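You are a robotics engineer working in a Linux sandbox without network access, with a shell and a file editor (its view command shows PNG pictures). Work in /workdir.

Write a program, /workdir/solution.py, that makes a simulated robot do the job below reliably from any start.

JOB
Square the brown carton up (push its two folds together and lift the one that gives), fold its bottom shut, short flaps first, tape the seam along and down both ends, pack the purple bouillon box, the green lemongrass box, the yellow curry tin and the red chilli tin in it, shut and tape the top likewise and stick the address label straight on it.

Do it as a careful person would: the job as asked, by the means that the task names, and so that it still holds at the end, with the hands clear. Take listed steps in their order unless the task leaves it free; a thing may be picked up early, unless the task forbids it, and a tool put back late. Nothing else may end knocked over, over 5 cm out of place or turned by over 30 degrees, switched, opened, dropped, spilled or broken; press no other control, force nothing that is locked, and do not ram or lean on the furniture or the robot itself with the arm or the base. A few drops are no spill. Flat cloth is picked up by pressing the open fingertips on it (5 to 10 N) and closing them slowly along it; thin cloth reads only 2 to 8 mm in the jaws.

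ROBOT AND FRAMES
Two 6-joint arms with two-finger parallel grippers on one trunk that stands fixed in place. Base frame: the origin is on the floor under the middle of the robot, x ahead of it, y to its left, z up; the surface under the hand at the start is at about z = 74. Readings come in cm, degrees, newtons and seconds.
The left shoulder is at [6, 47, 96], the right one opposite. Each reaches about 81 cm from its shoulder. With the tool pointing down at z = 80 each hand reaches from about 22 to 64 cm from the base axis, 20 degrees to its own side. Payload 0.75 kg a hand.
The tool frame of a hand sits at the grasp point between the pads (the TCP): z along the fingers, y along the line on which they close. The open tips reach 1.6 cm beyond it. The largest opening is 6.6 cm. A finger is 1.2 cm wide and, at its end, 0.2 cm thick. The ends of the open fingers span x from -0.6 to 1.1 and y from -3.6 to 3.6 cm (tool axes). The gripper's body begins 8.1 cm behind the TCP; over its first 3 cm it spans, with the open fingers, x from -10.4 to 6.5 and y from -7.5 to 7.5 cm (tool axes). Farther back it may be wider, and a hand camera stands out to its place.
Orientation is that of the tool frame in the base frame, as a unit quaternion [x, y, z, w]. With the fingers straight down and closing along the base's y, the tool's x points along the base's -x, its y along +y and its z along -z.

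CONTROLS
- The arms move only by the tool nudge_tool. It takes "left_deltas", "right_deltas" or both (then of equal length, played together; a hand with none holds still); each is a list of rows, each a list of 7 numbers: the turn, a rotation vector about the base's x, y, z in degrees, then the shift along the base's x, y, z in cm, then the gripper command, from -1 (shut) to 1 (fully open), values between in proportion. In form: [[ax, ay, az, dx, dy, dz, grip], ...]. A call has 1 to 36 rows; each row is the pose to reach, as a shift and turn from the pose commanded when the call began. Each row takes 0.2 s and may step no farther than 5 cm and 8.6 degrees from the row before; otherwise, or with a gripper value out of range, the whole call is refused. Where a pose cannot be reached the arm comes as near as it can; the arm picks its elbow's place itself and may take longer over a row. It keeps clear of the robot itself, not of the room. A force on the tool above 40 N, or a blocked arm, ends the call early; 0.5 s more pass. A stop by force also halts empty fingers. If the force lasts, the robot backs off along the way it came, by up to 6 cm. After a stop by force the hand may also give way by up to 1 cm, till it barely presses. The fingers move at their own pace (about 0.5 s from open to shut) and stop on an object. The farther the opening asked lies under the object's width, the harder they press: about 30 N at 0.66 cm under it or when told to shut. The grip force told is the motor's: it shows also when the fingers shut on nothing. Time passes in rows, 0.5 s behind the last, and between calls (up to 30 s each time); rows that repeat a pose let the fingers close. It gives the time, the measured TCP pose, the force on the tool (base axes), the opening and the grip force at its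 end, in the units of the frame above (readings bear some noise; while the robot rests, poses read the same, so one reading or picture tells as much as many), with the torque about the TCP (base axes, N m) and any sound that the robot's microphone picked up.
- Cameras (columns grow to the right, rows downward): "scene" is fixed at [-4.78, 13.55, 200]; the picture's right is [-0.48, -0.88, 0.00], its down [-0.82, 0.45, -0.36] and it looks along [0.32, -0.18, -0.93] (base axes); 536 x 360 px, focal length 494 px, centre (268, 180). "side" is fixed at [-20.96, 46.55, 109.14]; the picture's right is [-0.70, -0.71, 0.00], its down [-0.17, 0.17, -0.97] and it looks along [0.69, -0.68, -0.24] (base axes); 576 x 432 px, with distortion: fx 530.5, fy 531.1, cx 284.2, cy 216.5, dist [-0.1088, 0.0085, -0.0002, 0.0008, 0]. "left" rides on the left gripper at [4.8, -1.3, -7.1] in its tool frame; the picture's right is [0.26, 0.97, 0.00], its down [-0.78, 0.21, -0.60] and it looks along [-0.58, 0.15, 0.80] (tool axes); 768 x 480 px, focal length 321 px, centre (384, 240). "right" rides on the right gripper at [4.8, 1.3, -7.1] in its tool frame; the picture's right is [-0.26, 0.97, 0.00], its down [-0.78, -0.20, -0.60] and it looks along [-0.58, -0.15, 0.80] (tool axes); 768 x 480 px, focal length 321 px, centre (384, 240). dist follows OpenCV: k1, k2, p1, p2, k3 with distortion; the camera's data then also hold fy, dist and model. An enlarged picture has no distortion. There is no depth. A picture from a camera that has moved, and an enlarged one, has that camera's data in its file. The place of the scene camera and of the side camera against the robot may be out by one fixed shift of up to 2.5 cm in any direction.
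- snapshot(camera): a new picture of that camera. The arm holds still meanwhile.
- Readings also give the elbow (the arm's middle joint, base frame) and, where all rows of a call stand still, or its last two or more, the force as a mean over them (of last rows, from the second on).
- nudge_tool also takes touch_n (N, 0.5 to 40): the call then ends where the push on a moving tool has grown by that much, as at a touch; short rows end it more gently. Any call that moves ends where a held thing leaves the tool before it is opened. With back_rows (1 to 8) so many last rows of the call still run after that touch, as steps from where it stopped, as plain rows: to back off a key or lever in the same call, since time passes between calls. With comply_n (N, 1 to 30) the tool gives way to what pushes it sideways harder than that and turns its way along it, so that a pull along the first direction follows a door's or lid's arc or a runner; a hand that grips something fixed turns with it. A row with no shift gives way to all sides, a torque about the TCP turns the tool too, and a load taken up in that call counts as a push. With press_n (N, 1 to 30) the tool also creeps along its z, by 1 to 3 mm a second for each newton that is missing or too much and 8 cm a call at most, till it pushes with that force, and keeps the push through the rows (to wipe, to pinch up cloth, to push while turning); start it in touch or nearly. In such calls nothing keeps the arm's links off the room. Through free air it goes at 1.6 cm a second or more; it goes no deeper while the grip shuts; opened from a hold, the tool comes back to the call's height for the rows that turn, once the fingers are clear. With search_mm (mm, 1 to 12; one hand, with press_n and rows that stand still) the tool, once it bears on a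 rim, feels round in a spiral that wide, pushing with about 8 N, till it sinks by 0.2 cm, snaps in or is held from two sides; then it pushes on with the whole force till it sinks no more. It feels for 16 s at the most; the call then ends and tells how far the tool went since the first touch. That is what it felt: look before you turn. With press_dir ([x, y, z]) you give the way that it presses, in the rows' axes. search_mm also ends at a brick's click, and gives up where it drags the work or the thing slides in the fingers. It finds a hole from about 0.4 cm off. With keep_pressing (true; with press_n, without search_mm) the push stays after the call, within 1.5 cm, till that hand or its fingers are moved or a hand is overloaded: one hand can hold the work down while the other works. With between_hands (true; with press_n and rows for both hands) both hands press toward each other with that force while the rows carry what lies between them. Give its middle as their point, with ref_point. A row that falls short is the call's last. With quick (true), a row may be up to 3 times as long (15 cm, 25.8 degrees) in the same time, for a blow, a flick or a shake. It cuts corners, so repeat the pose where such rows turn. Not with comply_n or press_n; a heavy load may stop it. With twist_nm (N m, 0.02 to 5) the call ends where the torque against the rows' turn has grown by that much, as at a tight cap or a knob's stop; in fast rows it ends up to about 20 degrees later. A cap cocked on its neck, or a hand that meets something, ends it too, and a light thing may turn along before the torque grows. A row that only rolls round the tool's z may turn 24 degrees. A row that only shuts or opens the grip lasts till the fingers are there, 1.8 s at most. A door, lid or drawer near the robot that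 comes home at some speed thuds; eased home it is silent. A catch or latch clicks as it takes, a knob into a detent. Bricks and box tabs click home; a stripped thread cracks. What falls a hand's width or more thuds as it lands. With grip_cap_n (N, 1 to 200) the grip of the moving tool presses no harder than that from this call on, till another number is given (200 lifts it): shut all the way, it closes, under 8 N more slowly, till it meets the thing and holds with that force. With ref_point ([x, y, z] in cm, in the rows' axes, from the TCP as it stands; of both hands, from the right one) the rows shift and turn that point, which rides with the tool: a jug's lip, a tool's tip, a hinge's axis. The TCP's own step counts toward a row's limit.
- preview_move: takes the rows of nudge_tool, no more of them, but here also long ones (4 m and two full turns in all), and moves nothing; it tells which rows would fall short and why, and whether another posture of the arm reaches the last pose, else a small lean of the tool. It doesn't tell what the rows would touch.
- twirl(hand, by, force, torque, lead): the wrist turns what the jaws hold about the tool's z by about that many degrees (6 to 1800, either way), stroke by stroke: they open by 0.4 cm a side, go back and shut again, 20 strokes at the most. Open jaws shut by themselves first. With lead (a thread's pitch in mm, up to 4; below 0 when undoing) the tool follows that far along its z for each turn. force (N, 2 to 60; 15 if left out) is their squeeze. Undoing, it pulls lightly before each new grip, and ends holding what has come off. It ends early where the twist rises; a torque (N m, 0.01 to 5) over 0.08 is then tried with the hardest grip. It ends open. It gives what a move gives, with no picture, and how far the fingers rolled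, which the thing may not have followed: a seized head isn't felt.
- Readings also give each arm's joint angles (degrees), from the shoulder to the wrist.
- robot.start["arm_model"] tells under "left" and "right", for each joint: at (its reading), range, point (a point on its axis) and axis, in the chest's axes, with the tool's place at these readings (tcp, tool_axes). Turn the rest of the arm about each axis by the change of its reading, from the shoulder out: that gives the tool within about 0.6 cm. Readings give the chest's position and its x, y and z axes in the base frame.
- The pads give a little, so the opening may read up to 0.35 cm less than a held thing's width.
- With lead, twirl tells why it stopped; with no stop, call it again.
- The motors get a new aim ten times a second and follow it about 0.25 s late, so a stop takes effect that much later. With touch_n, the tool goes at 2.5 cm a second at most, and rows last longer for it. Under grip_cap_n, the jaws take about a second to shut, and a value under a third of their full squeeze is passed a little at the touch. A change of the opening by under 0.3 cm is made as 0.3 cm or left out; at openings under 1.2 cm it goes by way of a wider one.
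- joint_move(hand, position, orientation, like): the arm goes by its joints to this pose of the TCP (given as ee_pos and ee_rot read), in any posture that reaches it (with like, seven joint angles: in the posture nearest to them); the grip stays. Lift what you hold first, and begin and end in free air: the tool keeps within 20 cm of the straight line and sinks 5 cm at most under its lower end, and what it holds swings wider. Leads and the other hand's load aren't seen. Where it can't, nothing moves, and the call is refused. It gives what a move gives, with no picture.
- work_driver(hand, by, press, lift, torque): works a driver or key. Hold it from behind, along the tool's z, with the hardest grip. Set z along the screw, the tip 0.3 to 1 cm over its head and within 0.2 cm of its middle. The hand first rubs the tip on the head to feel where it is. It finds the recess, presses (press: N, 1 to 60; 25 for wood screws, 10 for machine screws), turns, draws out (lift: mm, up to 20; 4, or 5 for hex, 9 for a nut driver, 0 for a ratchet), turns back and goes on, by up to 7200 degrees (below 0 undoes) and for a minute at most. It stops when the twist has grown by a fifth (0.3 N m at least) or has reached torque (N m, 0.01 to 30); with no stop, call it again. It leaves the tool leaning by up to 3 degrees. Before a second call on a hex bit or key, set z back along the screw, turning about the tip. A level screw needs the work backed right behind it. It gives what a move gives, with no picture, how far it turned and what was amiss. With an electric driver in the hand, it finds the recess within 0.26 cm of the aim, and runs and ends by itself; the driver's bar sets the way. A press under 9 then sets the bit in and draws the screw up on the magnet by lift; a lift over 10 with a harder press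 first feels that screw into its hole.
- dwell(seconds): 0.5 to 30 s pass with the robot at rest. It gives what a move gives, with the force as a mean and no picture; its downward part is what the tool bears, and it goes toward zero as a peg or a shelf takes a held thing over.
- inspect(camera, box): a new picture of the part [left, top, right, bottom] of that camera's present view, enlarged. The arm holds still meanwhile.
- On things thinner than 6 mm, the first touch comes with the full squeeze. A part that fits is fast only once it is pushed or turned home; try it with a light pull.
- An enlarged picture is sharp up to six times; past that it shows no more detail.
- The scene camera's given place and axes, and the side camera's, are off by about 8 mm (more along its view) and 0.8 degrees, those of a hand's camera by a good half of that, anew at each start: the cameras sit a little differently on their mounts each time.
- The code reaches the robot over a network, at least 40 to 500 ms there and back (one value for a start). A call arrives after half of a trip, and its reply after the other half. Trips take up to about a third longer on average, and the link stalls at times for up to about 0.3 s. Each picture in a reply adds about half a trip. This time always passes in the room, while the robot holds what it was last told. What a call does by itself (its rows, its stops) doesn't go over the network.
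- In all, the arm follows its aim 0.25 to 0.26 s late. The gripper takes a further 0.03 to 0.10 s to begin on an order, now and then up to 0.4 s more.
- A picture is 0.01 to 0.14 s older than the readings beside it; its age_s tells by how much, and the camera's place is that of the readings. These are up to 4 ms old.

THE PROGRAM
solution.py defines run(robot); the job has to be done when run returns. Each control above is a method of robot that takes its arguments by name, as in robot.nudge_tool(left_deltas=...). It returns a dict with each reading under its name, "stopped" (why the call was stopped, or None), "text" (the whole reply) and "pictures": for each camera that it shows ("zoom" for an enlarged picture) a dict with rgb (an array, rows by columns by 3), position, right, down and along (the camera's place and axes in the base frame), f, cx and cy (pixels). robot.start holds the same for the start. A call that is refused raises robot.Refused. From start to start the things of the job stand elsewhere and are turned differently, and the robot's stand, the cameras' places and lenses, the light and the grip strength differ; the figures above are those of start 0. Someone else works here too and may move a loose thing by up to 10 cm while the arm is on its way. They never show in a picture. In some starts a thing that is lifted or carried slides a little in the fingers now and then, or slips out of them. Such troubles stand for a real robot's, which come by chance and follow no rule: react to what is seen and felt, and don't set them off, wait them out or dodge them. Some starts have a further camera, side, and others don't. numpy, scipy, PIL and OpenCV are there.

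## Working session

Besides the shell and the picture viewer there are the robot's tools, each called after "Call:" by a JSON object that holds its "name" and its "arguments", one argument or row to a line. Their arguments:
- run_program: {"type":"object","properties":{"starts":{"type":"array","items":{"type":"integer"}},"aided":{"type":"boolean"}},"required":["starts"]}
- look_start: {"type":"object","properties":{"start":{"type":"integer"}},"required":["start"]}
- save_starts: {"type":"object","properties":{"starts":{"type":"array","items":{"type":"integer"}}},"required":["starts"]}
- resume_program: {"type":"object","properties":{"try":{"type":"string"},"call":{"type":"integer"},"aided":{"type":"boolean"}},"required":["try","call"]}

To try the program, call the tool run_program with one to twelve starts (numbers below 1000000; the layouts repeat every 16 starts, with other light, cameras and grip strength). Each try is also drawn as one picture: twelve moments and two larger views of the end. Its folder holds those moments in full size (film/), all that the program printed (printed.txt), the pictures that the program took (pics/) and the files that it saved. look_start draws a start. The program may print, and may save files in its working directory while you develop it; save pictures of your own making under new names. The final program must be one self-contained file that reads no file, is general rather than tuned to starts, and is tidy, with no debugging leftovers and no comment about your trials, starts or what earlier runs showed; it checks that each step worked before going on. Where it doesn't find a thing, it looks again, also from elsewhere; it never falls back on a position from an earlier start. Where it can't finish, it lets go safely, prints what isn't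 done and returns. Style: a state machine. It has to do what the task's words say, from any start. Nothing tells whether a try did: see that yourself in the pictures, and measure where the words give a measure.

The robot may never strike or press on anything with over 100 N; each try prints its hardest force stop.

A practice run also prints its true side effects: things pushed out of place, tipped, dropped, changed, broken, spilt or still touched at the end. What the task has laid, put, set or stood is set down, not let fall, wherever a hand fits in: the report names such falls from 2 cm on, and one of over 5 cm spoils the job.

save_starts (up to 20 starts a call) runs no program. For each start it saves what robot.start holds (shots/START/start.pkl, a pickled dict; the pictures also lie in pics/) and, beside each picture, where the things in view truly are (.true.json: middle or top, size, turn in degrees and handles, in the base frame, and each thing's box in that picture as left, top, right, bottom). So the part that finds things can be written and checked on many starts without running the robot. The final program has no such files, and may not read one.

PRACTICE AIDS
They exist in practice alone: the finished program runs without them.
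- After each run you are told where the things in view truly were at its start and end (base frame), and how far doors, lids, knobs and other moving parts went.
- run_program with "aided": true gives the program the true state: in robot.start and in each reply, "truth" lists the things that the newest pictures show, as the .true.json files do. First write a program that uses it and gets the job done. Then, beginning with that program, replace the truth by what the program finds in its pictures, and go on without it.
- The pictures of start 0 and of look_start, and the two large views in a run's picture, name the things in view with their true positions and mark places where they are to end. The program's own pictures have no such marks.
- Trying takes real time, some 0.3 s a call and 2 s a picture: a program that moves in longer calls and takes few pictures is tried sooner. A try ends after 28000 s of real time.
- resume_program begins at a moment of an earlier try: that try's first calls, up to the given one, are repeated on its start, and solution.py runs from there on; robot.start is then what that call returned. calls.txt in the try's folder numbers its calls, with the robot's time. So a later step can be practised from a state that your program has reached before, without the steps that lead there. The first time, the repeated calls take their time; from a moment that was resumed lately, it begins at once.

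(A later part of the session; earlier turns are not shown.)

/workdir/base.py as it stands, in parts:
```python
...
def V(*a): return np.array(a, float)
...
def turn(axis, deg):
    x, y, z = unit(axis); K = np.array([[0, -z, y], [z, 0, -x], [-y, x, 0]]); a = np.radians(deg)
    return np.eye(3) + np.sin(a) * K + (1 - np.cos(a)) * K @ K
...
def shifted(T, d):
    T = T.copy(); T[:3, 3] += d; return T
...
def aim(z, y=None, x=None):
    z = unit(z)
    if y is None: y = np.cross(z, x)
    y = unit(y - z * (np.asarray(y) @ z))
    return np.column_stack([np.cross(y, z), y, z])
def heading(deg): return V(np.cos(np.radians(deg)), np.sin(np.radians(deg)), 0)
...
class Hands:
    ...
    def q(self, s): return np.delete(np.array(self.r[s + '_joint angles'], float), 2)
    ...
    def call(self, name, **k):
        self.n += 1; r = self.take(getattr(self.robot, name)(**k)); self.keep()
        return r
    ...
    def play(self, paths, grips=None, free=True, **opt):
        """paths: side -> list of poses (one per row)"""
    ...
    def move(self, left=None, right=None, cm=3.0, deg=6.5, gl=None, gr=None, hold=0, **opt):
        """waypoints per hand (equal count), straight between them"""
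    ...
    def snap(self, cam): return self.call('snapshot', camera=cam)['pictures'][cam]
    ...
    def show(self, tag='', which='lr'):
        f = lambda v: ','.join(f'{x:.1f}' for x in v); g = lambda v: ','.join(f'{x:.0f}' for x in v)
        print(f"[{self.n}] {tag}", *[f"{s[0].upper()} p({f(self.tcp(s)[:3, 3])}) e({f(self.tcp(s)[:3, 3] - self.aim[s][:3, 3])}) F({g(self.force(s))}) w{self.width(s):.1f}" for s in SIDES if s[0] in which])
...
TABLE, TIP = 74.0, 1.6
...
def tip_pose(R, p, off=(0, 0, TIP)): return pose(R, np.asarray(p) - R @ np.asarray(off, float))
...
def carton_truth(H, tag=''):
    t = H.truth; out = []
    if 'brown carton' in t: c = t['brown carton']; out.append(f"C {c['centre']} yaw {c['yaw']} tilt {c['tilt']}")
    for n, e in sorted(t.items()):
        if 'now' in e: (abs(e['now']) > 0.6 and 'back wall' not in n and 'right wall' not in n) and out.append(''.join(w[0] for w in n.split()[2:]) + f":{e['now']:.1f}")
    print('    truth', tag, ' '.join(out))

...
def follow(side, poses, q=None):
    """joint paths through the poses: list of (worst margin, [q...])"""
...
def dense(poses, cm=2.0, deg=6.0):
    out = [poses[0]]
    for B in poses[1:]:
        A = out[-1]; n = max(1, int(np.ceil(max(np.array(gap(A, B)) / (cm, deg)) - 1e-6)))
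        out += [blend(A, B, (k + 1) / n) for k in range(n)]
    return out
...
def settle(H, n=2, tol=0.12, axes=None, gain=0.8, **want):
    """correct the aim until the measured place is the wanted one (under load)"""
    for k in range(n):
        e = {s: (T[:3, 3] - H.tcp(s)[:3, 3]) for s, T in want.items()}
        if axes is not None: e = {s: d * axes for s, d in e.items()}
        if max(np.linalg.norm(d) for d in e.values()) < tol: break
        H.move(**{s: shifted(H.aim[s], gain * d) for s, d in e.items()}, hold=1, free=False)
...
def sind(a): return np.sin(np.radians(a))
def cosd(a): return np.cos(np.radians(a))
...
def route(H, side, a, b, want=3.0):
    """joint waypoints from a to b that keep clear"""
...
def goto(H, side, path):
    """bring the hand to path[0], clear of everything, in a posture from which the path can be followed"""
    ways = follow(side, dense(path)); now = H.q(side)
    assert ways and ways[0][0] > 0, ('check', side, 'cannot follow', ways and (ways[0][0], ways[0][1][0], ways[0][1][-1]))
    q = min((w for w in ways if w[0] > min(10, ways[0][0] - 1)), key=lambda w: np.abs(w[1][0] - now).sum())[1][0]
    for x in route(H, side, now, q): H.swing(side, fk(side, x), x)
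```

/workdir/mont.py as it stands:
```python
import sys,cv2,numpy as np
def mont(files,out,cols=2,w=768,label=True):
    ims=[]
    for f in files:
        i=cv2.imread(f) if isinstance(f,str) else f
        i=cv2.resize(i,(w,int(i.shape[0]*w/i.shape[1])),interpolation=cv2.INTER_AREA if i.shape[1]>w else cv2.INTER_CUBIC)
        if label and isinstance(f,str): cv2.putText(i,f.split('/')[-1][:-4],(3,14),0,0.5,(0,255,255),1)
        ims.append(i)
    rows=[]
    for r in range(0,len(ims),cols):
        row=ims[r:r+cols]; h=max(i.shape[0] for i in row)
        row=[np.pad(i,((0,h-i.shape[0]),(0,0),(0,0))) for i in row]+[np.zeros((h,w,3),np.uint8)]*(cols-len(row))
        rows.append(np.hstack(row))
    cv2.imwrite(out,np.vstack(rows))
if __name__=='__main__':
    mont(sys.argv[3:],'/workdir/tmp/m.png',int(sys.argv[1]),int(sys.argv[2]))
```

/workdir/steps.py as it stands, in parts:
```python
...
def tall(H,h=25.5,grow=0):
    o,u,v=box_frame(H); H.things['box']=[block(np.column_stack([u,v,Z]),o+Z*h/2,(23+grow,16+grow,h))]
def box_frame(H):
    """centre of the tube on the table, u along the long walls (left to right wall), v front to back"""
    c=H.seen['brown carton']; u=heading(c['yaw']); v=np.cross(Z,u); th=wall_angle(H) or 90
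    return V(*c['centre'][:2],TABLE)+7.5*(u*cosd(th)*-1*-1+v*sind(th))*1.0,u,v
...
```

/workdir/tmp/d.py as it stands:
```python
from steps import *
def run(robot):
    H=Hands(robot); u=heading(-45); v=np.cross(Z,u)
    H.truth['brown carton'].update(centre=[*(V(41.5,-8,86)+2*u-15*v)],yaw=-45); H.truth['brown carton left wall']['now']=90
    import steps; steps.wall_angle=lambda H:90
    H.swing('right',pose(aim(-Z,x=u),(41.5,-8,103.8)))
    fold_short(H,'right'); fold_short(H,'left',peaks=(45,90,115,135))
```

Call:
{"name": "resume_program", "arguments": {
  "try": "044_start8",
  "call": 46,
  "aided": true
}}

```text
start 8: the program crashed; ended at 122 s after 18 calls; force stops 0; side effects: none; picture: runs/046_start8/film.png
truly, at the start (base frame, cm): brown carton middle [43.1, -2.4, 74.2], turned -76.0 degrees; purple bouillon box middle [36.5, 14.4, 75.6], turned 177.0 degrees; brown carton inside top [38.8, -3.4, 81.8], turned -76.0 degrees; green lemongrass box middle [39.8, 23.9, 75.7], turned 159.0 degrees; yellow curry tin middle [52.4, 16.5, 75.9], turned -108.0 degrees; red chilli tin middle [52.5, 27.1, 75.8], turned 156.0 degrees; address label middle [62.8, 21.5, 81.5], turned -105.0 degrees; brown carton left bottom flap middle [34.1, -1.0, 74.8], turned to 0.0 degrees (shut 90.0, open 0.0); brown carton front bottom flap middle [34.5, -4.5, 74.2], turned to 0.0 degrees (shut 90.0, open 0.0); brown carton left wall middle [42.3, 1.0, 74.8], turned to 2.0 degrees (shut 90.0, open 0.0); brown carton back bottom flap middle [38.0, -19.0, 75.1], turned to 0.0 degrees (shut 90.0, open 0.0); brown carton back wall middle [46.6, -17.0, 75.1], turned to 178.0 degrees (shut 90.0, open 0.0); brown carton right bottom flap middle [39.2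, -22.4, 74.4], turned to -0.0 degrees (shut 90.0, open 0.0); brown carton left top flap middle [50.6, 3.0, 74.8], turned to 0.0 degrees (shut 90.0, open 0.0); brown carton front top flap middle [51.8, -0.3, 74.2], turned to 0.0 degrees (shut 90.0, open 0.0); brown carton right wall middle [47.5, -20.4, 74.4], turned to 2.0 degrees (shut 90.0, open 0.0)
truly, at the end (base frame, cm): brown carton middle [37.5, -16.2, 86.6], turned -11.0 degrees; purple bouillon box middle [36.5, 14.4, 75.6], turned 177.0 degrees; brown carton inside top [38.9, -8.7, 91.1], turned -11.0 degrees; green lemongrass box middle [39.8, 23.9, 75.7], turned 159.0 degrees; yellow curry tin middle [52.4, 16.5, 75.9], turned -108.0 degrees; red chilli tin middle [52.5, 27.1, 75.8], turned 156.0 degrees; address label middle [62.8, 21.5, 81.5], turned -105.0 degrees; brown carton left bottom flap middle [30.7, -7.6, 95.1], turned to -0.3 degrees (shut 90.0, open 0.0); brown carton left wall middle [30.7, -7.6, 86.6], turned to 67.4 degrees (shut 90.0, open 0.0); brown carton right bottom flap middle [52.5, -12.0, 95.1], turned to 1.1 degrees (shut 90.0, open 0.0); brown carton front bottom flap middle [37.5, -16.2, 95.5], turned to 1.4 degrees (shut 90.0, open 0.0); brown carton left top flap middle [30.7, -7.6, 78.2], turned to -0.0 degrees (shut 90.0, open 0.0); brown carton back bottom flap middle [45.8, -3.5, 95.5], turned to 0.9 degrees (shut 90.0, open 0.0); brown carton right wall middle [52.6, -12.0, 86.6], turned to 67.4 degrees (shut 90.0, open 0.0); brown carton back wall middle [45.8, -3.4, 86.6], turned to 112.6 degrees (shut 90.0, open 0.0); brown carton front top flap middle [37.5, -16.3, 77.8], turned to -0.8 degrees (shut 90.0, open 0.0)
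truly, parts that move: brown carton left bottom flap turns from 90 (shut) to 0 (open) degrees: 0 at the start, -0.3 to 4.5 on the way, -0.3 at the end; brown carton front bottom flap turns from 90 (shut) to 0 (open) degrees: 0 at the start, 0 to 7.1 on the way, 1.4 at the end; brown carton left wall turns from 90 (shut) to 0 (open) degrees: 2 at the start, 2 to 135 on the way, 67.4 at the end; brown carton back bottom flap turns from 90 (shut) to 0 (open) degrees: 0 at the start, -5.3 to 0.9 on the way, 0.9 at the end; brown carton back wall turns from 90 (shut) to 0 (open) degrees: 178 at the start, 45 to 178 on the way, 112.6 at the end; brown carton right bottom flap turns from 90 (shut) to 0 (open) degrees: -0 at the start, -1.5 to 1.1 on the way, 1.1 at the end; brown carton left top flap turns from 90 (shut) to 0 (open) degrees: 0 at the start, 0 to 0 on the way, -0 at the end; brown carton front top flap turns from 90 (shut) to 0 (open) degrees: 0 at the start, -0.8 to 0.6 on the way, -0.8 at the end
    truth  C [33.0, -20.1, 86.6] yaw -43.0 tilt 90 bbf:0.9 lbf:1.4 lw:87.7 rbf:-1.4
    truth  C [33.0, -20.1, 86.6] yaw -43.0 tilt 90 bbf:0.9 lbf:1.4 lw:87.7 rbf:-1.4
[6] ready L p(28.9,-6.2,90.4) e(-0.1,-0.0,-0.1) F(-3,8,2) w6.6 R p(49.0,-25.4,97.0) e(-0.2,-0.0,-1.0) F(12,2,-1) w0.0
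    truth  C [33.2, -20.3, 86.6] yaw -43.0 tilt 90 bbf:0.9 lbf:1.4 lw:87.7 rbf:-1.4
[7] 45 L p(28.9,-6.3,90.4) e(-0.1,-0.1,-0.1) F(-2,6,2) w6.6 R p(44.3,-20.7,96.9) e(0.1,0.0,0.2) F(10,3,-1) w0.0
    truth  C [36.3, -17.0, 86.6] yaw -16.0 tilt 90 bbf:0.9 lbf:1.4 lw:67.4 rbf:1.1
[8] 90 L p(28.9,-6.3,90.5) e(-0.1,-0.2,-0.1) F(-3,5,2) w6.6 R p(42.7,-19.1,93.3) e(0.2,0.1,0.3) F(8,4,-2) w0.0
    truth  C [37.3, -16.6, 86.6] yaw -12.0 tilt 90 bbf:0.9 lbf:1.4 lw:67.4 rbf:1.1
[9] 115 L p(28.9,-6.3,90.5) e(-0.1,-0.2,-0.0) F(-2,6,2) w6.6 R p(42.8,-19.2,91.0) e(0.2,0.1,0.4) F(8,4,-1) w0.0
    truth  C [37.4, -16.4, 86.6] yaw -11.0 tilt 90 bbf:0.9 lbf:1.4 lw:67.4 rbf:1.1
[10] 135 L p(28.9,-6.3,90.5) e(-0.1,-0.2,-0.0) F(-2,4,1) w6.6 R p(43.7,-19.5,90.6) e(0.5,0.4,1.7) F(5,2,8) w0.0
    truth  C [37.4, -16.4, 86.6] yaw -11.0 tilt 90 bbf:0.9 fbf:2.0 lbf:1.4 lw:67.4 rbf:1.1
[11] 150 L p(28.9,-6.4,90.5) e(-0.1,-0.2,-0.0) F(-2,5,2) w6.6 R p(45.0,-19.8,91.4) e(1.1,0.7,3.4) F(5,1,22) w0.0
    truth  C [37.4, -16.4, 86.6] yaw -11.0 tilt 90 bbf:0.9 fbf:7.1 lw:67.4 rbf:1.1
[14] rest L p(25.4,-2.9,90.3) e(-0.1,-0.0,-0.2) F(1,-8,-3) w6.6 R p(49.7,-25.9,104.1) e(0.1,-0.1,0.1) F(-11,-1,-3) w0.0
    truth  C [37.5, -16.2, 86.6] yaw -11.0 tilt 90 bbf:0.9 fbf:1.4 ftf:-0.8 lw:67.4 rbf:1.1
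    truth  C [37.5, -16.2, 86.6] yaw -11.0 tilt 90 bbf:0.9 fbf:1.4 ftf:-0.8 lw:67.4 rbf:1.1
Traceback (most recent call last):
  File "solution.py", line 5, in run
    fold_short(H,'right'); fold_short(H,'left',peaks=(45,90,115,135))
                           ~~~~~~~~~~^^^^^^^^^^^^^^^^^^^^^^^^^^^^^^^^
  File "/workdir/steps.py", line 91, in fold_short
    goto(H,b,[stop(5),stop(0)]); carton_truth(H)
    ~~~~^^^^^^^^^^^^^^^^^^^^^^^
  File "/workdir/base.py", line 360, in goto
    assert ways and ways[0][0] > 0, ('check', side, 'cannot follow', ways and (ways[0][0], ways[0][1][0], ways[0][1][-1]))
           ^^^^^^^^^^^^^^^^^^^^^^^
AssertionError: ('check', 'right', 'cannot follow', [])
```

```bash
cd /workdir; tail -19 runs/046_start8/calls.txt | head -8; cat > solution.py <<'E'
import sys; sys.path.insert(0,'/workdir')
from steps import *
def run(robot):
    H=Hands(robot)
    d=-heading(-43); H.snap('right'); H.snap('left'); print(H.q('right'))
    for k in range(6):
        H.move(right=shifted(H.aim['right'],d*0.8+Z*0.1),hold=1,free=False); H.show('','r'); carton_truth(H)
        if k in (2,4): H.snap('right')
    H.snap('side')
E
```

```text
46 89.4 s nudge_tool
47 91.1 s joint_move
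48 92.5 s joint_move
49 93.8 s joint_move
50 96.2 s joint_move
51 97.5 s nudge_tool
52 98.9 s nudge_tool
53 101.8 s nudge_tool
```

Call:
{"name": "resume_program", "arguments": {
  "try": "046_start8",
  "call": 52,
  "aided": true
}}

```text
start 8: the program ran to its end; ended at 106 s after 11 calls; force stops 0; side effects: kit carton left is still touched; kit carton front bottom is still touched; picture: runs/047_start8/film.png
truly, at the start (base frame, cm): brown carton middle [43.1, -2.4, 74.2], turned -76.0 degrees; purple bouillon box middle [36.5, 14.4, 75.6], turned 177.0 degrees; brown carton inside top [38.8, -3.4, 81.8], turned -76.0 degrees; green lemongrass box middle [39.8, 23.9, 75.7], turned 159.0 degrees; yellow curry tin middle [52.4, 16.5, 75.9], turned -108.0 degrees; red chilli tin middle [52.5, 27.1, 75.8], turned 156.0 degrees; address label middle [62.8, 21.5, 81.5], turned -105.0 degrees; brown carton left bottom flap middle [34.1, -1.0, 74.8], turned to 0.0 degrees (shut 90.0, open 0.0); brown carton front bottom flap middle [34.5, -4.5, 74.2], turned to 0.0 degrees (shut 90.0, open 0.0); brown carton left wall middle [42.3, 1.0, 74.8], turned to 2.0 degrees (shut 90.0, open 0.0); brown carton back bottom flap middle [38.0, -19.0, 75.1], turned to 0.0 degrees (shut 90.0, open 0.0); brown carton back wall middle [46.6, -17.0, 75.1], turned to 178.0 degrees (shut 90.0, open 0.0); brown carton right bottom flap middle [39.2, -22.4, 74.4], turned to -0.0 degrees (shut 90.0, open 0.0); brown carton left top flap middle [50.6, 3.0, 74.8], turned to 0.0 degrees (shut 90.0, open 0.0); brown carton front top flap middle [51.8, -0.3, 74.2], turned to 0.0 degrees (shut 90.0, open 0.0); brown carton right wall middle [47.5, -20.4, 74.4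], turned to 2.0 degrees (shut 90.0, open 0.0)
truly, at the end (base frame, cm): brown carton middle [35.5, -17.3, 86.6], turned -19.0 degrees; purple bouillon box middle [36.5, 14.4, 75.6], turned 177.0 degrees; brown carton inside top [38.0, -10.0, 91.1], turned -19.0 degrees; green lemongrass box middle [39.8, 23.9, 75.7], turned 159.0 degrees; yellow curry tin middle [52.4, 16.5, 75.9], turned -108.0 degrees; red chilli tin middle [52.5, 27.1, 75.8], turned 156.0 degrees; address label middle [62.8, 21.5, 81.5], turned -105.0 degrees; brown carton left wall middle [30.0, -7.7, 86.6], turned to 67.7 degrees (shut 90.0, open 0.0); brown carton left bottom flap middle [30.1, -7.8, 95.1], turned to 1.4 degrees (shut 90.0, open 0.0); brown carton right bottom flap middle [51.0, -15.1, 95.1], turned to 1.1 degrees (shut 90.0, open 0.0); brown carton front bottom flap middle [35.5, -17.3, 95.5], turned to 0.0 degrees (shut 90.0, open 0.0); brown carton left top flap middle [30.0, -7.7, 78.2], turned to -0.0 degrees (shut 90.0, open 0.0); brown carton right wall middle [51.1, -15.2, 86.6], turned to 67.7 degrees (shut 90.0, open 0.0); brown carton back bottom flap middle [45.5, -5.7, 95.5], turned to 0.9 degrees (shut 90.0, open 0.0); brown carton back wall middle [45.5, -5.6, 86.6], turned to 112.3 degrees (shut 90.0, open 0.0); brown carton front top flap middle [35.5, -17.2, 77.8], turned to 0.6 degrees (shut 90.0, open 0.0)
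truly, parts that move: brown carton left bottom flap turns from 90 (shut) to 0 (open) degrees: 0 at the start, 0 to 1.4 on the way, 1.4 at the end; brown carton front bottom flap turns from 90 (shut) to 0 (open) degrees: 0 at the start, 0 to 0 on the way, 0 at the end; brown carton left wall turns from 90 (shut) to 0 (open) degrees: 2 at the start, 2 to 87.7 on the way, 67.7 at the end; brown carton back bottom flap turns from 90 (shut) to 0 (open) degrees: 0 at the start, 0 to 0.9 on the way, 0.9 at the end; brown carton back wall turns from 90 (shut) to 0 (open) degrees: 178 at the start, 92.3 to 178 on the way, 112.3 at the end; brown carton right bottom flap turns from 90 (shut) to 0 (open) degrees: -0 at the start, -1.4 to 4.9 on the way, 1.1 at the end; brown carton left top flap turns from 90 (shut) to 0 (open) degrees: 0 at the start, 0 to 0 on the way, -0 at the end; brown carton front top flap turns from 90 (shut) to 0 (open) degrees: 0 at the start, 0 to 0.6 on the way, 0.6 at the end
[  8.6  39.7  64.   49.8 102.5 -32.4]
[3]  R p(48.4,-24.9,98.1) e(-0.0,-0.0,1.0) F(11,2,-2) w0.0
    truth  C [33.2, -20.3, 86.6] yaw -43.0 tilt 90 bbf:0.9 lbf:1.4 lw:87.7 rbf:-1.4
[4]  R p(47.8,-24.3,98.2) e(-0.0,-0.0,0.9) F(9,1,-1) w0.0
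    truth  C [33.2, -20.3, 86.6] yaw -43.0 tilt 90 bbf:0.9 lbf:1.4 lw:87.7 rbf:-1.2
[5]  R p(47.4,-24.1,98.3) e(0.2,-0.3,1.0) F(13,2,-0) w0.0
    truth  C [33.3, -20.3, 86.6] yaw -42.0 tilt 90 bbf:0.9 lbf:1.4 lw:87.7 rbf:2.5
[7]  R p(46.8,-23.6,98.4) e(0.2,-0.4,1.0) F(12,2,-1) w0.0
    truth  C [34.4, -19.1, 86.7] yaw -31.0 tilt 90 bbf:0.9 lbf:1.4 lw:79.0 rbf:4.9
[8]  R p(46.2,-22.9,98.5) e(0.1,-0.2,1.0) F(11,1,-0) w0.0
    truth  C [35.1, -17.7, 86.6] yaw -22.0 tilt 90 bbf:0.9 lbf:1.4 lw:69.9 rbf:3.5
[10]  R p(45.5,-22.2,98.7) e(0.0,-0.1,1.1) F(10,1,-1) w0.0
    truth  C [35.5, -17.3, 86.6] yaw -19.0 tilt 90 bbf:0.9 lbf:1.4 lw:67.7 rbf:1.1
```

```bash
cd /workdir; python3 mont.py 3 520 runs/047_start8/pics/*.png
```

```text
(no output)
```

View /workdir/tmp/m.png

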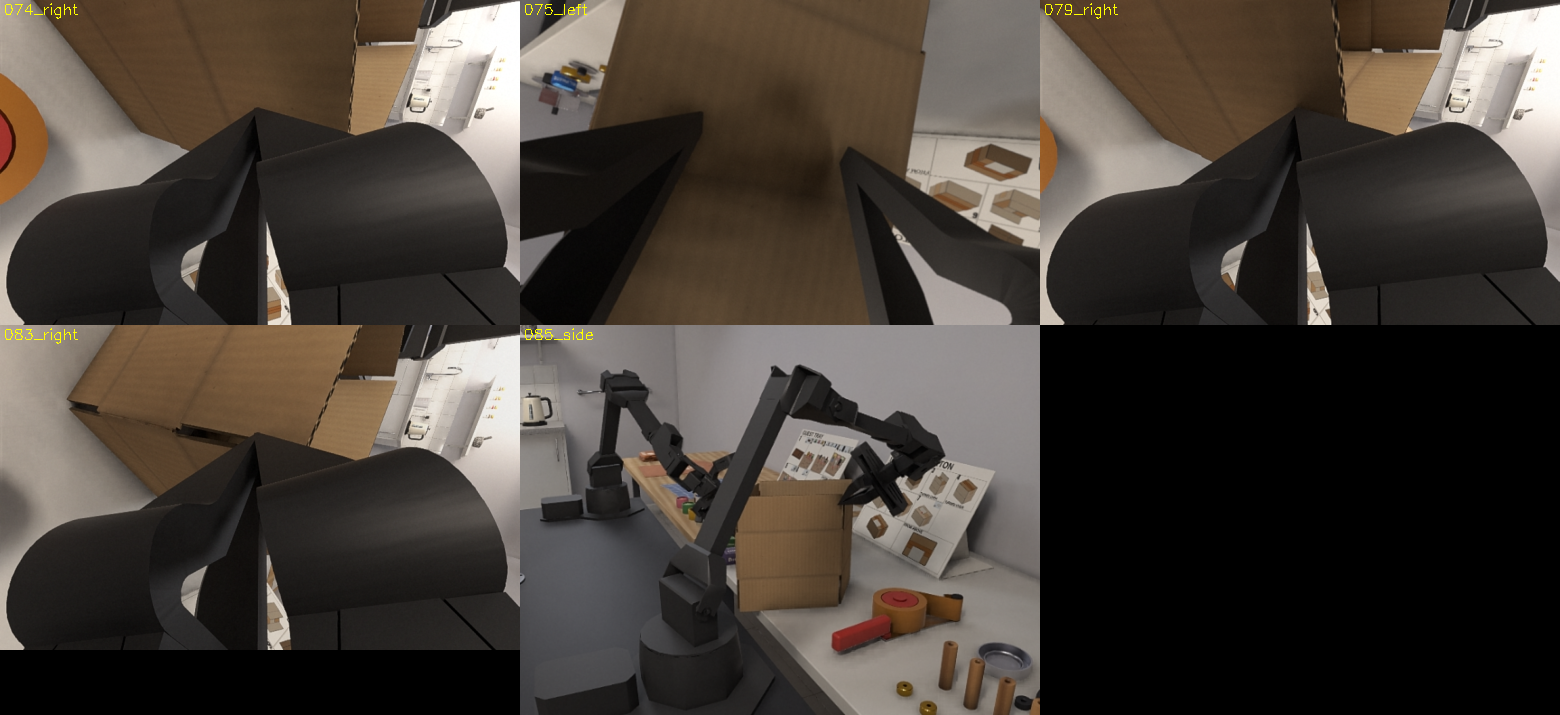

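```bash
cd /workdir
cat >> steps.py <<'E'
def flap_path(h,d,e,r=5.5,top=48,lean=13):
    """pose of the hand whose outer fingertip rides on the flap at angle a"""
    def hand(a,t,w,off=0.0,r=r):
        out=Z*sind(a)-d*cosd(a); z=-(Z*cosd(t)+d*sind(t)); k=lean*np.clip((a-70)/40,0,1)
        R=aim(z,x=e); R=turn(R[:,1],0)@aim(z*cosd(k)-e*sind(k),x=e); s=np.sign(R[:,1]@-d)
        return tip_pose(R,h+r*(Z*cosd(a)+d*sind(a))+out*(0.17+off),(0,s*w/2,TIP))
    return hand
def fold_pinch(H,h,d,peaks,top=48,s='right',lean=13):
    best=None
    for e in (np.cross(Z,d),-np.cross(Z,d)):
        hand=flap_path(h-e*1.5*(lean>0),d,e,lean=lean)
        path=[hand(0,0,6.6,3.1,11.0),hand(0,0,6.6,3.1),hand(top/2,top/2,0.3),hand(top,top,0.3),hand(top,top,6.6),hand(top+8,0,6.6),hand(peaks[-1],0,6.6)]
        w=follow(s,dense(path)); print('  check',e,w and round(w[0][0]))
        if w and (best is None or min(w[0][0],12)-np.abs(w[0][1][0]-H.q(s)).sum()/100>best[0]): best=(min(w[0][0],12)-np.abs(w[0][1][0]-H.q(s)).sum()/100,hand,path)
    _,hand,path=best; G=lambda g:{'g'+s[0]:g}
    H.move(**G(1),hold=1); goto(H,s,path)
    H.move(**{s:[shifted(path[0],-Z*1.5),path[1]]},cm=1.5,hold=1); settle(H,**{s:path[1]}); H.move(**G(-1),hold=3,free=False); H.show('pinch',s[0]); carton_truth(H)
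    H.move(**{s:[hand(a,a,0.3) for a in np.linspace(0,top,5)]},deg=4,hold=1,free=False); H.show(top,s[0]); carton_truth(H)
    ws=np.linspace(0.3,6.6,7)[1:]
    H.play({s:[hand(top,top,w) for w in ws]+[hand(top,top,6.6)]},{s:list(ws/3.3-1)},free=False); carton_truth(H,'opened')
    H.move(**{s:[hand(top+6,top/2,6.6),hand(top+14,0,6.6)]},deg=5,hold=1,free=False); H.show('upright',s[0]); carton_truth(H); last=top+14
    for a in peaks:
        H.move(**{s:[hand(b,0,6.6) for b in np.linspace(last,a,4)[1:]]},cm=0.6,hold=1,free=False); H.show(a,s[0]); carton_truth(H); last=a
    H.snap(s); H.call('dwell',seconds=2)
    H.move(**{s:[hand(b,0,6.6) for b in np.linspace(last,60,4)[1:]]+[shifted(hand(60,0,6.6),Z*7)]},cm=1.5,hold=2,free=False); H.show('rest',s[0]); carton_truth(H)
def short_flap(H,sign,peaks=(90,110,125,140)):
    tall(H); o,u,v=box_frame(H); fold_pinch(H,o+sign*u*11+Z*17.3,-sign*u,peaks)
E
cat > solution.py <<'E'
import sys; sys.path.insert(0,'/workdir')
from steps import *
def run(robot):
    H=Hands(robot)
    H.move(left=shifted(H.aim['left'],V(-3,14,4)))
    short_flap(H,1); short_flap(H,-1)
E
sed -i "s/    fold_short(H,'right').*/    H.move(left=shifted(H.aim['left'],V(-3,14,4))); short_flap(H,1); short_flap(H,-1)/" tmp/d.py; python3 dry.py 8 tmp/d.py
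```

```text
  check [-0.71 -0.71  0.  ] 30
  check [ 0.71  0.71 -0.  ] -34
  check [ 0.71  0.71 -0.  ] -5
  check [-0.71 -0.71  0.  ] 30
dry ok
```

Call:
{"name": "resume_program", "arguments": {
  "try": "044_start8",
  "call": 46,
  "aided": true
}}

```text
start 8: the program ran to its end; ended at 153 s after 35 calls; force stops 0; side effects: none; picture: runs/048_start8/film.png
truly, at the start (base frame, cm): brown carton middle [43.1, -2.4, 74.2], turned -76.0 degrees; purple bouillon box middle [36.5, 14.4, 75.6], turned 177.0 degrees; brown carton inside top [38.8, -3.4, 81.8], turned -76.0 degrees; green lemongrass box middle [39.8, 23.9, 75.7], turned 159.0 degrees; yellow curry tin middle [52.4, 16.5, 75.9], turned -108.0 degrees; red chilli tin middle [52.5, 27.1, 75.8], turned 156.0 degrees; address label middle [62.8, 21.5, 81.5], turned -105.0 degrees; brown carton left bottom flap middle [34.1, -1.0, 74.8], turned to 0.0 degrees (shut 90.0, open 0.0); brown carton front bottom flap middle [34.5, -4.5, 74.2], turned to 0.0 degrees (shut 90.0, open 0.0); brown carton left wall middle [42.3, 1.0, 74.8], turned to 2.0 degrees (shut 90.0, open 0.0); brown carton back bottom flap middle [38.0, -19.0, 75.1], turned to 0.0 degrees (shut 90.0, open 0.0); brown carton back wall middle [46.6, -17.0, 75.1], turned to 178.0 degrees (shut 90.0, open 0.0); brown carton right bottom flap middle [39.2, -22.4, 74.4], turned to -0.0 degrees (shut 90.0, open 0.0); brown carton left top flap middle [50.6, 3.0, 74.8], turned to 0.0 degrees (shut 90.0, open 0.0); brown carton front top flap middle [51.8, -0.3, 74.2], turned to 0.0 degrees (shut 90.0, open 0.0); brown carton right wall middle [47.5, -20.4, 74.4], turned to 2.0 degrees (shut 90.0, open 0.0)
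truly, at the end (base frame, cm): brown carton middle [33.6, -20.0, 86.6], turned -37.0 degrees; purple bouillon box middle [36.5, 14.4, 75.6], turned 177.0 degrees; brown carton inside top [38.2, -13.9, 91.1], turned -37.0 degrees; green lemongrass box middle [39.8, 23.9, 75.7], turned 159.0 degrees; yellow curry tin middle [52.4, 16.5, 75.9], turned -108.0 degrees; red chilli tin middle [52.5, 27.1, 75.8], turned 156.0 degrees; address label middle [62.8, 21.5, 81.5], turned -105.0 degrees; brown carton back bottom flap middle [43.5, -8.2, 95.5], turned to -1.4 degrees (shut 90.0, open 0.0); brown carton front bottom flap middle [33.5, -20.1, 95.5], turned to -0.8 degrees (shut 90.0, open 0.0); brown carton left bottom flap middle [32.5, -9.8, 91.9], turned to 81.0 degrees (shut 90.0, open 0.0); brown carton right bottom flap middle [44.5, -18.6, 92.2], turned to 76.4 degrees (shut 90.0, open 0.0); brown carton back wall middle [43.4, -8.2, 86.6], turned to 92.6 degrees (shut 90.0, open 0.0); brown carton left wall middle [29.6, -7.3, 86.6], turned to 87.4 degrees (shut 90.0, open 0.0); brown carton right wall middle [47.4, -20.9, 86.6], turned to 87.4 degrees (shut 90.0, open 0.0); brown carton back top flap middle [43.4, -8.3, 77.8], turned to 0.7 degrees (shut 90.0, open 0.0); brown carton left top flap middle [29.6, -7.3, 78.2], turned to -0.0 degrees (shut 90.0, open 0.0)
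truly, parts that move: brown carton left bottom flap turns from 90 (shut) to 0 (open) degrees: 0 at the start, -0.3 to 139.9 on the way, 81 at the end; brown carton front bottom flap turns from 90 (shut) to 0 (open) degrees: 0 at the start, -0.8 to 0 on the way, -0.8 at the end; brown carton left wall turns from 90 (shut) to 0 (open) degrees: 2 at the start, 2 to 88.3 on the way, 87.4 at the end; brown carton back bottom flap turns from 90 (shut) to 0 (open) degrees: 0 at the start, -1.5 to 0.9 on the way, -1.4 at the end; brown carton back wall turns from 90 (shut) to 0 (open) degrees: 178 at the start, 91.7 to 178 on the way, 92.6 at the end; brown carton right bottom flap turns from 90 (shut) to 0 (open) degrees: -0 at the start, -1.4 to 134.3 on the way, 76.4 at the end; brown carton left top flap turns from 90 (shut) to 0 (open) degrees: 0 at the start, 0 to 0 on the way, -0 at the end; brown carton front top flap turns from 90 (shut) to 0 (open) degrees: 0 at the start, 0 to 0.9 on the way, 0.9 at the end
9 rbf:47.8
    truth opened C [32.2, -20.0, 86.6] yaw -40.0 tilt 90 bbf:0.7 btf:1.4 lbf:1.4 lw:87.0 rbf:43.3
[11] upright R p(42.3,-16.2,95.8) e(0.8,-0.5,0.2) F(-3,-5,4) w6.6
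    truth  C [32.1, -19.8, 86.6] yaw -40.0 tilt 90 bbf:-0.7 btf:1.7 lbf:1.4 lw:86.0 rbf:48.0
[12] 90 R p(41.2,-15.6,93.4) e(0.3,-0.3,0.3) F(6,4,6) w6.6
    truth  C [32.1, -19.8, 86.6] yaw -40.0 tilt 90 bbf:-1.5 btf:1.3 lbf:1.4 lw:87.4 rbf:86.2
[13] 110 R p(41.2,-15.8,91.4) e(0.3,-0.2,0.3) F(6,4,4) w6.6
    truth  C [32.1, -19.8, 86.6] yaw -40.0 tilt 90 bbf:-1.5 btf:1.3 lbf:1.4 lw:87.4 rbf:113.6
[14] 125 R p(41.3,-15.9,90.0) e(-0.0,0.2,0.1) F(-0,2,6) w6.6
    truth  C [32.1, -19.8, 86.6] yaw -40.0 tilt 90 bbf:-1.5 btf:1.3 ftf:0.8 lw:87.4 rbf:131.3
[15] 140 R p(42.0,-16.6,88.6) e(-0.1,0.2,-0.1) F(-0,1,5) w6.6
    truth  C [33.4, -20.8, 86.6] yaw -42.0 tilt 90 bbf:-1.5 btf:1.3 ftf:0.8 lbf:1.4 lw:87.1 rbf:134.0
[18] rest R p(41.7,-15.7,102.2) e(0.2,0.0,-0.6) F(-2,-2,-3) w6.6
    truth  C [33.5, -20.9, 86.6] yaw -42.0 tilt 90 bbf:-1.5 btf:1.2 lbf:1.4 lw:87.4 rbf:76.7
  check [ 0.67  0.74 -0.  ] -5
  check [-0.67 -0.74  0.  ] 31
[25] pinch R p(31.6,-7.2,98.2) e(0.0,0.0,-0.5) F(5,9,-0) w0.2
    truth  C [34.2, -20.7, 86.7] yaw -39.0 tilt 90 bbf:-1.4 btf:1.2 ftf:0.8 lw:88.3 rbf:76.7
[26] 48 R p(35.5,-10.4,96.2) e(0.0,0.2,0.2) F(0,0,8) w0.2
    truth  C [34.4, -20.6, 86.6] yaw -39.0 tilt 90 bbf:-1.4 btf:1.7 lbf:47.3 lw:87.4 rbf:76.7
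    truth opened C [34.5, -20.9, 86.6] yaw -39.0 tilt 90 bbf:-1.4 btf:1.2 lbf:43.1 lw:87.2 rbf:76.7
[28] upright R p(37.2,-11.9,96.0) e(-0.4,0.6,0.4) F(-2,1,1) w6.6
    truth  C [35.1, -21.2, 86.6] yaw -39.0 tilt 90 bbf:-1.4 btf:1.5 lbf:47.2 lw:88.0 rbf:76.7
[29] 90 R p(38.0,-12.8,93.4) e(-0.1,0.3,0.3) F(5,7,3) w6.6
    truth  C [35.1, -21.3, 86.6] yaw -39.0 tilt 90 bbf:-1.4 btf:0.9 lbf:88.0 lw:88.2 rbf:76.7
[30] 110 R p(37.6,-12.8,91.5) e(-0.0,0.2,0.4) F(4,6,5) w6.6
    truth  C [35.1, -21.3, 86.6] yaw -39.0 tilt 90 bbf:-1.4 btf:0.9 lbf:114.8 lw:88.2 rbf:76.7
[31] 125 R p(37.5,-12.8,89.8) e(0.3,-0.1,0.0) F(2,0,6) w6.5
    truth  C [35.1, -21.3, 86.7] yaw -39.0 tilt 90 bbf:-1.4 btf:0.9 fbf:-0.8 ftf:0.9 lbf:133.1 lw:88.2 rbf:76.6
[32] 140 R p(36.8,-12.2,88.7) e(0.2,-0.1,-0.0) F(2,0,5) w6.5
    truth  C [33.8, -20.6, 87.4] yaw -39.0 tilt 89 bbf:-1.4 btf:0.9 fbf:-0.8 ftf:0.9 lbf:139.6 lw:88.2 rbf:76.6
[35] rest R p(37.6,-12.2,102.1) e(0.1,0.2,-0.7) F(-0,-0,-3) w6.5
    truth  C [33.6, -20.0, 86.6] yaw -37.0 tilt 90 bbf:-1.4 btf:0.7 fbf:-0.8 lbf:81.0 lw:87.4 rbf:76.4
```

```bash
cd /workdir
cat >> steps.py <<'E'
def long_flap(H,sign,peaks=(70,82,92),along=0):
    tall(H); o,u,v=box_frame(H); fold_pinch(H,o+sign*v*7.5+u*along+Z*17.7,-sign*v,peaks,top=38,lean=0)
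E
cat > solution.py <<'E'
import sys; sys.path.insert(0,'/workdir')
from steps import *
def run(robot):
    H=Hands(robot)
    long_flap(H,1); long_flap(H,-1); H.snap('side')
E
sed -i "s/short_flap(H,1); short_flap(H,-1)/long_flap(H,1); long_flap(H,-1)/" tmp/d.py; python3 dry.py 8 tmp/d.py; tail -1 runs/048_start8/calls.txt
```

```text
  check [ 0.71 -0.71  0.  ] 17
  check [-0.71  0.71 -0.  ] 17
  check [-0.71  0.71  0.  ] -3
  check [ 0.71 -0.71 -0.  ] -3
81 152.6 s nudge_tool  File "/workdir/base.py", line 360, in goto
    assert ways and ways[0][0] > 0, ('check', side, 'cannot follow', ways and (ways[0][0], ways[0][1][0], ways[0][1][-1]))
           ^^^^^^^^^^^^^^^^^^^^^^^
AssertionError: ('check', 'right', 'cannot follow', (np.float64(-2.831240843762174), array([ 45.72,   3.35,  89.14,   0.  ,  87.52, -89.28]), array([ 45.59,  23.62,  81.46,   0.  ,  74.92, -89.41])))
```

```bash
cd /workdir; sed -i 's/peaks,top=38,lean=0/peaks,top=38 if sign>0 else 30,lean=0/' steps.py; python3 dry.py 8 tmp/d.py
```

```text
  check [ 0.71 -0.71  0.  ] 17
  check [-0.71  0.71 -0.  ] 17
  check [-0.71  0.71  0.  ] 9
  check [ 0.71 -0.71 -0.  ] 9
dry ok
```

Call:
{"name": "resume_program", "arguments": {
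  "try": "048_start8",
  "call": 81,
  "aided": true
}}

```text
start 8: the program ran to its end; ended at 206 s after 32 calls; force stops 0; side effects: none; picture: runs/049_start8/film.png
truly, at the start (base frame, cm): brown carton middle [43.1, -2.4, 74.2], turned -76.0 degrees; purple bouillon box middle [36.5, 14.4, 75.6], turned 177.0 degrees; brown carton inside top [38.8, -3.4, 81.8], turned -76.0 degrees; green lemongrass box middle [39.8, 23.9, 75.7], turned 159.0 degrees; yellow curry tin middle [52.4, 16.5, 75.9], turned -108.0 degrees; red chilli tin middle [52.5, 27.1, 75.8], turned 156.0 degrees; address label middle [62.8, 21.5, 81.5], turned -105.0 degrees; brown carton left bottom flap middle [34.1, -1.0, 74.8], turned to 0.0 degrees (shut 90.0, open 0.0); brown carton front bottom flap middle [34.5, -4.5, 74.2], turned to 0.0 degrees (shut 90.0, open 0.0); brown carton left wall middle [42.3, 1.0, 74.8], turned to 2.0 degrees (shut 90.0, open 0.0); brown carton back bottom flap middle [38.0, -19.0, 75.1], turned to 0.0 degrees (shut 90.0, open 0.0); brown carton back wall middle [46.6, -17.0, 75.1], turned to 178.0 degrees (shut 90.0, open 0.0); brown carton right bottom flap middle [39.2, -22.4, 74.4], turned to -0.0 degrees (shut 90.0, open 0.0); brown carton left top flap middle [50.6, 3.0, 74.8], turned to 0.0 degrees (shut 90.0, open 0.0); brown carton front top flap middle [51.8, -0.3, 74.2], turned to 0.0 degrees (shut 90.0, open 0.0); brown carton right wall middle [47.5, -20.4, 74.4], turned to 2.0 degrees (shut 90.0, open 0.0)
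truly, at the end (base frame, cm): brown carton middle [34.2, -20.4, 86.6], turned -33.0 degrees; purple bouillon box middle [36.5, 14.4, 75.6], turned 177.0 degrees; brown carton inside top [38.4, -14.0, 91.1], turned -33.0 degrees; green lemongrass box middle [39.8, 23.9, 75.7], turned 159.0 degrees; yellow curry tin middle [52.4, 16.5, 75.9], turned -108.0 degrees; red chilli tin middle [52.5, 27.1, 75.8], turned 156.0 degrees; address label middle [62.8, 21.5, 81.5], turned -105.0 degrees; brown carton front bottom flap middle [34.3, -20.3, 95.5], turned to 2.3 degrees (shut 90.0, open 0.0); brown carton left bottom flap middle [32.3, -10.2, 91.9], turned to 80.8 degrees (shut 90.0, open 0.0); brown carton right bottom flap middle [44.9, -18.1, 92.2], turned to 76.5 degrees (shut 90.0, open 0.0); brown carton back bottom flap middle [42.8, -7.9, 95.5], turned to 2.6 degrees (shut 90.0, open 0.0); brown carton left wall middle [29.2, -8.0, 86.6], turned to 88.2 degrees (shut 90.0, open 0.0); brown carton right wall middle [48.0, -20.2, 86.6], turned to 88.2 degrees (shut 90.0, open 0.0); brown carton back wall middle [42.9, -7.8, 86.6], turned to 91.8 degrees (shut 90.0, open 0.0); brown carton front top flap middle [34.2, -20.4, 77.8], turned to 0.0 degrees (shut 90.0, open 0.0); brown carton left top flap middle [29.2, -8.0, 78.2], turned to -0.0 degrees (shut 90.0, open 0.0)
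truly, parts that move: brown carton left bottom flap turns from 90 (shut) to 0 (open) degrees: 0 at the start, -0.3 to 139.9 on the way, 80.8 at the end; brown carton front bottom flap turns from 90 (shut) to 0 (open) degrees: 0 at the start, -0.8 to 15.2 on the way, 2.3 at the end; brown carton left wall turns from 90 (shut) to 0 (open) degrees: 2 at the start, 2 to 90.5 on the way, 88.2 at the end; brown carton back bottom flap turns from 90 (shut) to 0 (open) degrees: 0 at the start, -1.5 to 15.7 on the way, 2.6 at the end; brown carton back wall turns from 90 (shut) to 0 (open) degrees: 178 at the start, 89.5 to 178 on the way, 91.8 at the end; brown carton right bottom flap turns from 90 (shut) to 0 (open) degrees: -0 at the start, -1.4 to 134.3 on the way, 76.5 at the end; brown carton left top flap turns from 90 (shut) to 0 (open) degrees: 0 at the start, 0 to 0 on the way, -0 at the end; brown carton front top flap turns from 90 (shut) to 0 (open) degrees: 0 at the start, -0.1 to 1.5 on the way, 0 at the end
k [-0.8  0.6 -0. ] 11
[7] pinch R p(42.8,-8.4,99.2) e(-0.1,-0.1,-0.0) F(4,4,-1) w0.2
    truth  C [33.7, -20.3, 86.7] yaw -36.0 tilt 90 btf:0.7 fbf:-0.8 lbf:81.0 lw:87.4 rbf:76.4
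[8] 38 R p(40.0,-11.4,99.0) e(-0.3,0.3,1.7) F(3,5,8) w0.8
    truth  C [33.2, -21.6, 86.6] yaw -36.0 tilt 87 bbf:15.7 btf:1.2 fbf:-0.8 lbf:81.3 lw:90.5 rbf:77.4
    truth opened C [31.5, -24.3, 86.6] yaw -35.0 tilt 90 bbf:3.6 fbf:-0.8 lbf:80.8 lw:89.0 rbf:76.6
[10] upright R p(38.4,-14.2,97.1) e(-0.0,0.0,0.3) F(-6,-6,-2) w6.6
    truth  C [31.4, -24.3, 86.6] yaw -35.0 tilt 90 bbf:2.8 fbf:-0.8 lbf:80.8 lw:88.9 rbf:76.6
[11] 70 R p(37.7,-15.0,95.7) e(-0.2,-0.0,0.4) F(7,8,1) w6.6
    truth  C [31.1, -24.8, 86.6] yaw -34.0 tilt 90 bbf:2.8 fbf:-0.8 lbf:80.8 lw:88.6 rbf:76.6
[12] 82 R p(37.5,-15.2,94.8) e(-0.1,-0.0,0.6) F(2,3,2) w6.6
    truth  C [30.9, -25.1, 86.6] yaw -34.0 tilt 90 bbf:2.8 fbf:-0.8 lbf:80.8 lw:88.4 rbf:76.6
[13] 92 R p(37.6,-15.4,93.6) e(-0.0,-0.1,0.3) F(1,0,3) w6.6
    truth  C [30.8, -25.2, 86.6] yaw -34.0 tilt 90 bbf:2.8 fbf:-0.8 lbf:80.8 lw:88.3 rbf:76.6
[16] rest R p(38.2,-14.7,103.4) e(0.1,-0.0,0.2) F(-0,0,-3) w6.6
    truth  C [30.8, -25.2, 86.6] yaw -34.0 tilt 90 bbf:2.8 fbf:-0.8 lbf:80.8 lw:88.3 rbf:76.6
  check [-0.83  0.56  0.  ] 18
  check [ 0.83 -0.56 -0.  ] 18
[22] pinch R p(31.0,-25.2,98.8) e(-0.1,0.0,0.3) F(2,2,7) w0.2
    truth  C [31.0, -24.8, 86.6] yaw -33.0 tilt 90 bbf:2.7 fbf:-0.8 ftf:1.3 lbf:80.8 lw:88.1 rbf:76.6
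[23] 30 R p(33.2,-22.5,98.7) e(0.2,-0.1,0.9) F(-4,-6,8) w0.5
    truth  C [31.9, -24.0, 86.8] yaw -34.0 tilt 91 bbf:2.7 fbf:15.2 ftf:1.2 lbf:81.2 lw:89.3 rbf:76.8
    truth opened C [33.2, -22.0, 86.6] yaw -33.0 tilt 90 bbf:2.6 fbf:1.8 ftf:0.7 lbf:80.9 lw:88.6 rbf:76.6
[25] upright R p(34.8,-19.7,97.8) e(-0.1,-0.2,0.4) F(6,7,1) w6.6
    truth  C [33.2, -22.0, 86.6] yaw -33.0 tilt 90 bbf:2.6 fbf:2.2 ftf:0.7 lbf:80.9 lw:88.6 rbf:76.6
[26] 70 R p(35.7,-18.5,95.7) e(0.0,-0.2,0.3) F(-4,-5,-1) w6.6
    truth  C [33.9, -20.8, 86.6] yaw -33.0 tilt 90 bbf:2.6 fbf:2.3 lbf:80.9 lw:88.3 rbf:76.6
[27] 82 R p(35.9,-18.2,94.6) e(-0.0,-0.1,0.4) F(0,0,3) w6.6
    truth  C [34.1, -20.5, 86.6] yaw -33.0 tilt 90 bbf:2.6 fbf:2.3 lbf:80.8 lw:88.2 rbf:76.5
[28] 92 R p(35.9,-18.1,93.6) e(0.0,-0.1,0.4) F(1,0,3) w6.6
    truth  C [34.2, -20.4, 86.6] yaw -33.0 tilt 90 bbf:2.6 fbf:2.3 lbf:80.8 lw:88.2 rbf:76.5
[31] rest R p(35.4,-18.8,103.6) e(-0.0,-0.1,0.4) F(1,0,-4) w6.6
    truth  C [34.2, -20.4, 86.6] yaw -33.0 tilt 90 bbf:2.6 fbf:2.3 lbf:80.8 lw:88.2 rbf:76.5
```

```bash
cd /workdir
cat >> steps.py <<'E'
def crease(H,sign,tests,rim=17.3,deep=4.2,s='right',lean=13):
    tall(H); o,u,v=box_frame(H); h=o+sign*u*11+Z*rim; d=-sign*u; best=None
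    for e in (np.cross(Z,d),-np.cross(Z,d)):
        R=aim(-Z*cosd(lean)-e*sind(lean),x=e)
        hand=lambda z,w,R=R,e=e: tip_pose(R,h-e*1.5+d*(w/2-0.35-0.1*w)+Z*z)
        path=[hand(11,6.6),hand(-deep,6.6)]; w=follow(s,dense(path))
        if w and (best is None or min(w[0][0],12)-np.abs(w[0][1][0]-H.q(s)).sum()/100>best[0]): best=(min(w[0][0],12)-np.abs(w[0][1][0]-H.q(s)).sum()/100,hand,path)
    _,hand,path=best; goto(H,s,path)
    for gap_,t in tests:
        H.move(right=hand(2.5,6.6),gr=1,hold=1); H.move(right=hand(-deep,6.6),cm=1,hold=1,free=False); H.show('down','r'); carton_truth(H)
        ws=np.linspace(6.6,gap_,6)[1:]
        H.play({s:[hand(-deep,w) for w in ws]+[hand(-deep,gap_)]*2},{s:list(ws/3.3-1)},free=False); H.show(gap_,'r'); carton_truth(H)
        if t: H.call('dwell',seconds=t)
        H.move(right=hand(-deep,6.6),gr=1,hold=2,free=False); H.move(right=hand(3,6.6),cm=1.5,hold=3,free=False); carton_truth(H,'rest')
    H.move(right=path[0])
E
cat > solution.py <<'E'
import sys; sys.path.insert(0,'/workdir')
from steps import *
def run(robot):
    H=Hands(robot)
    crease(H,-1,[(3.8,15),(2.6,0)]); crease(H,1,[(2.0,0)])
E
sed -i "s/long_flap(H,1); long_flap(H,-1)/crease(H,-1,[(3.8,15),(2.6,0)]); crease(H,1,[(2.0,0)])/" tmp/d.py; python3 dry.py 8 tmp/d.py
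```

```text
dry ok
```

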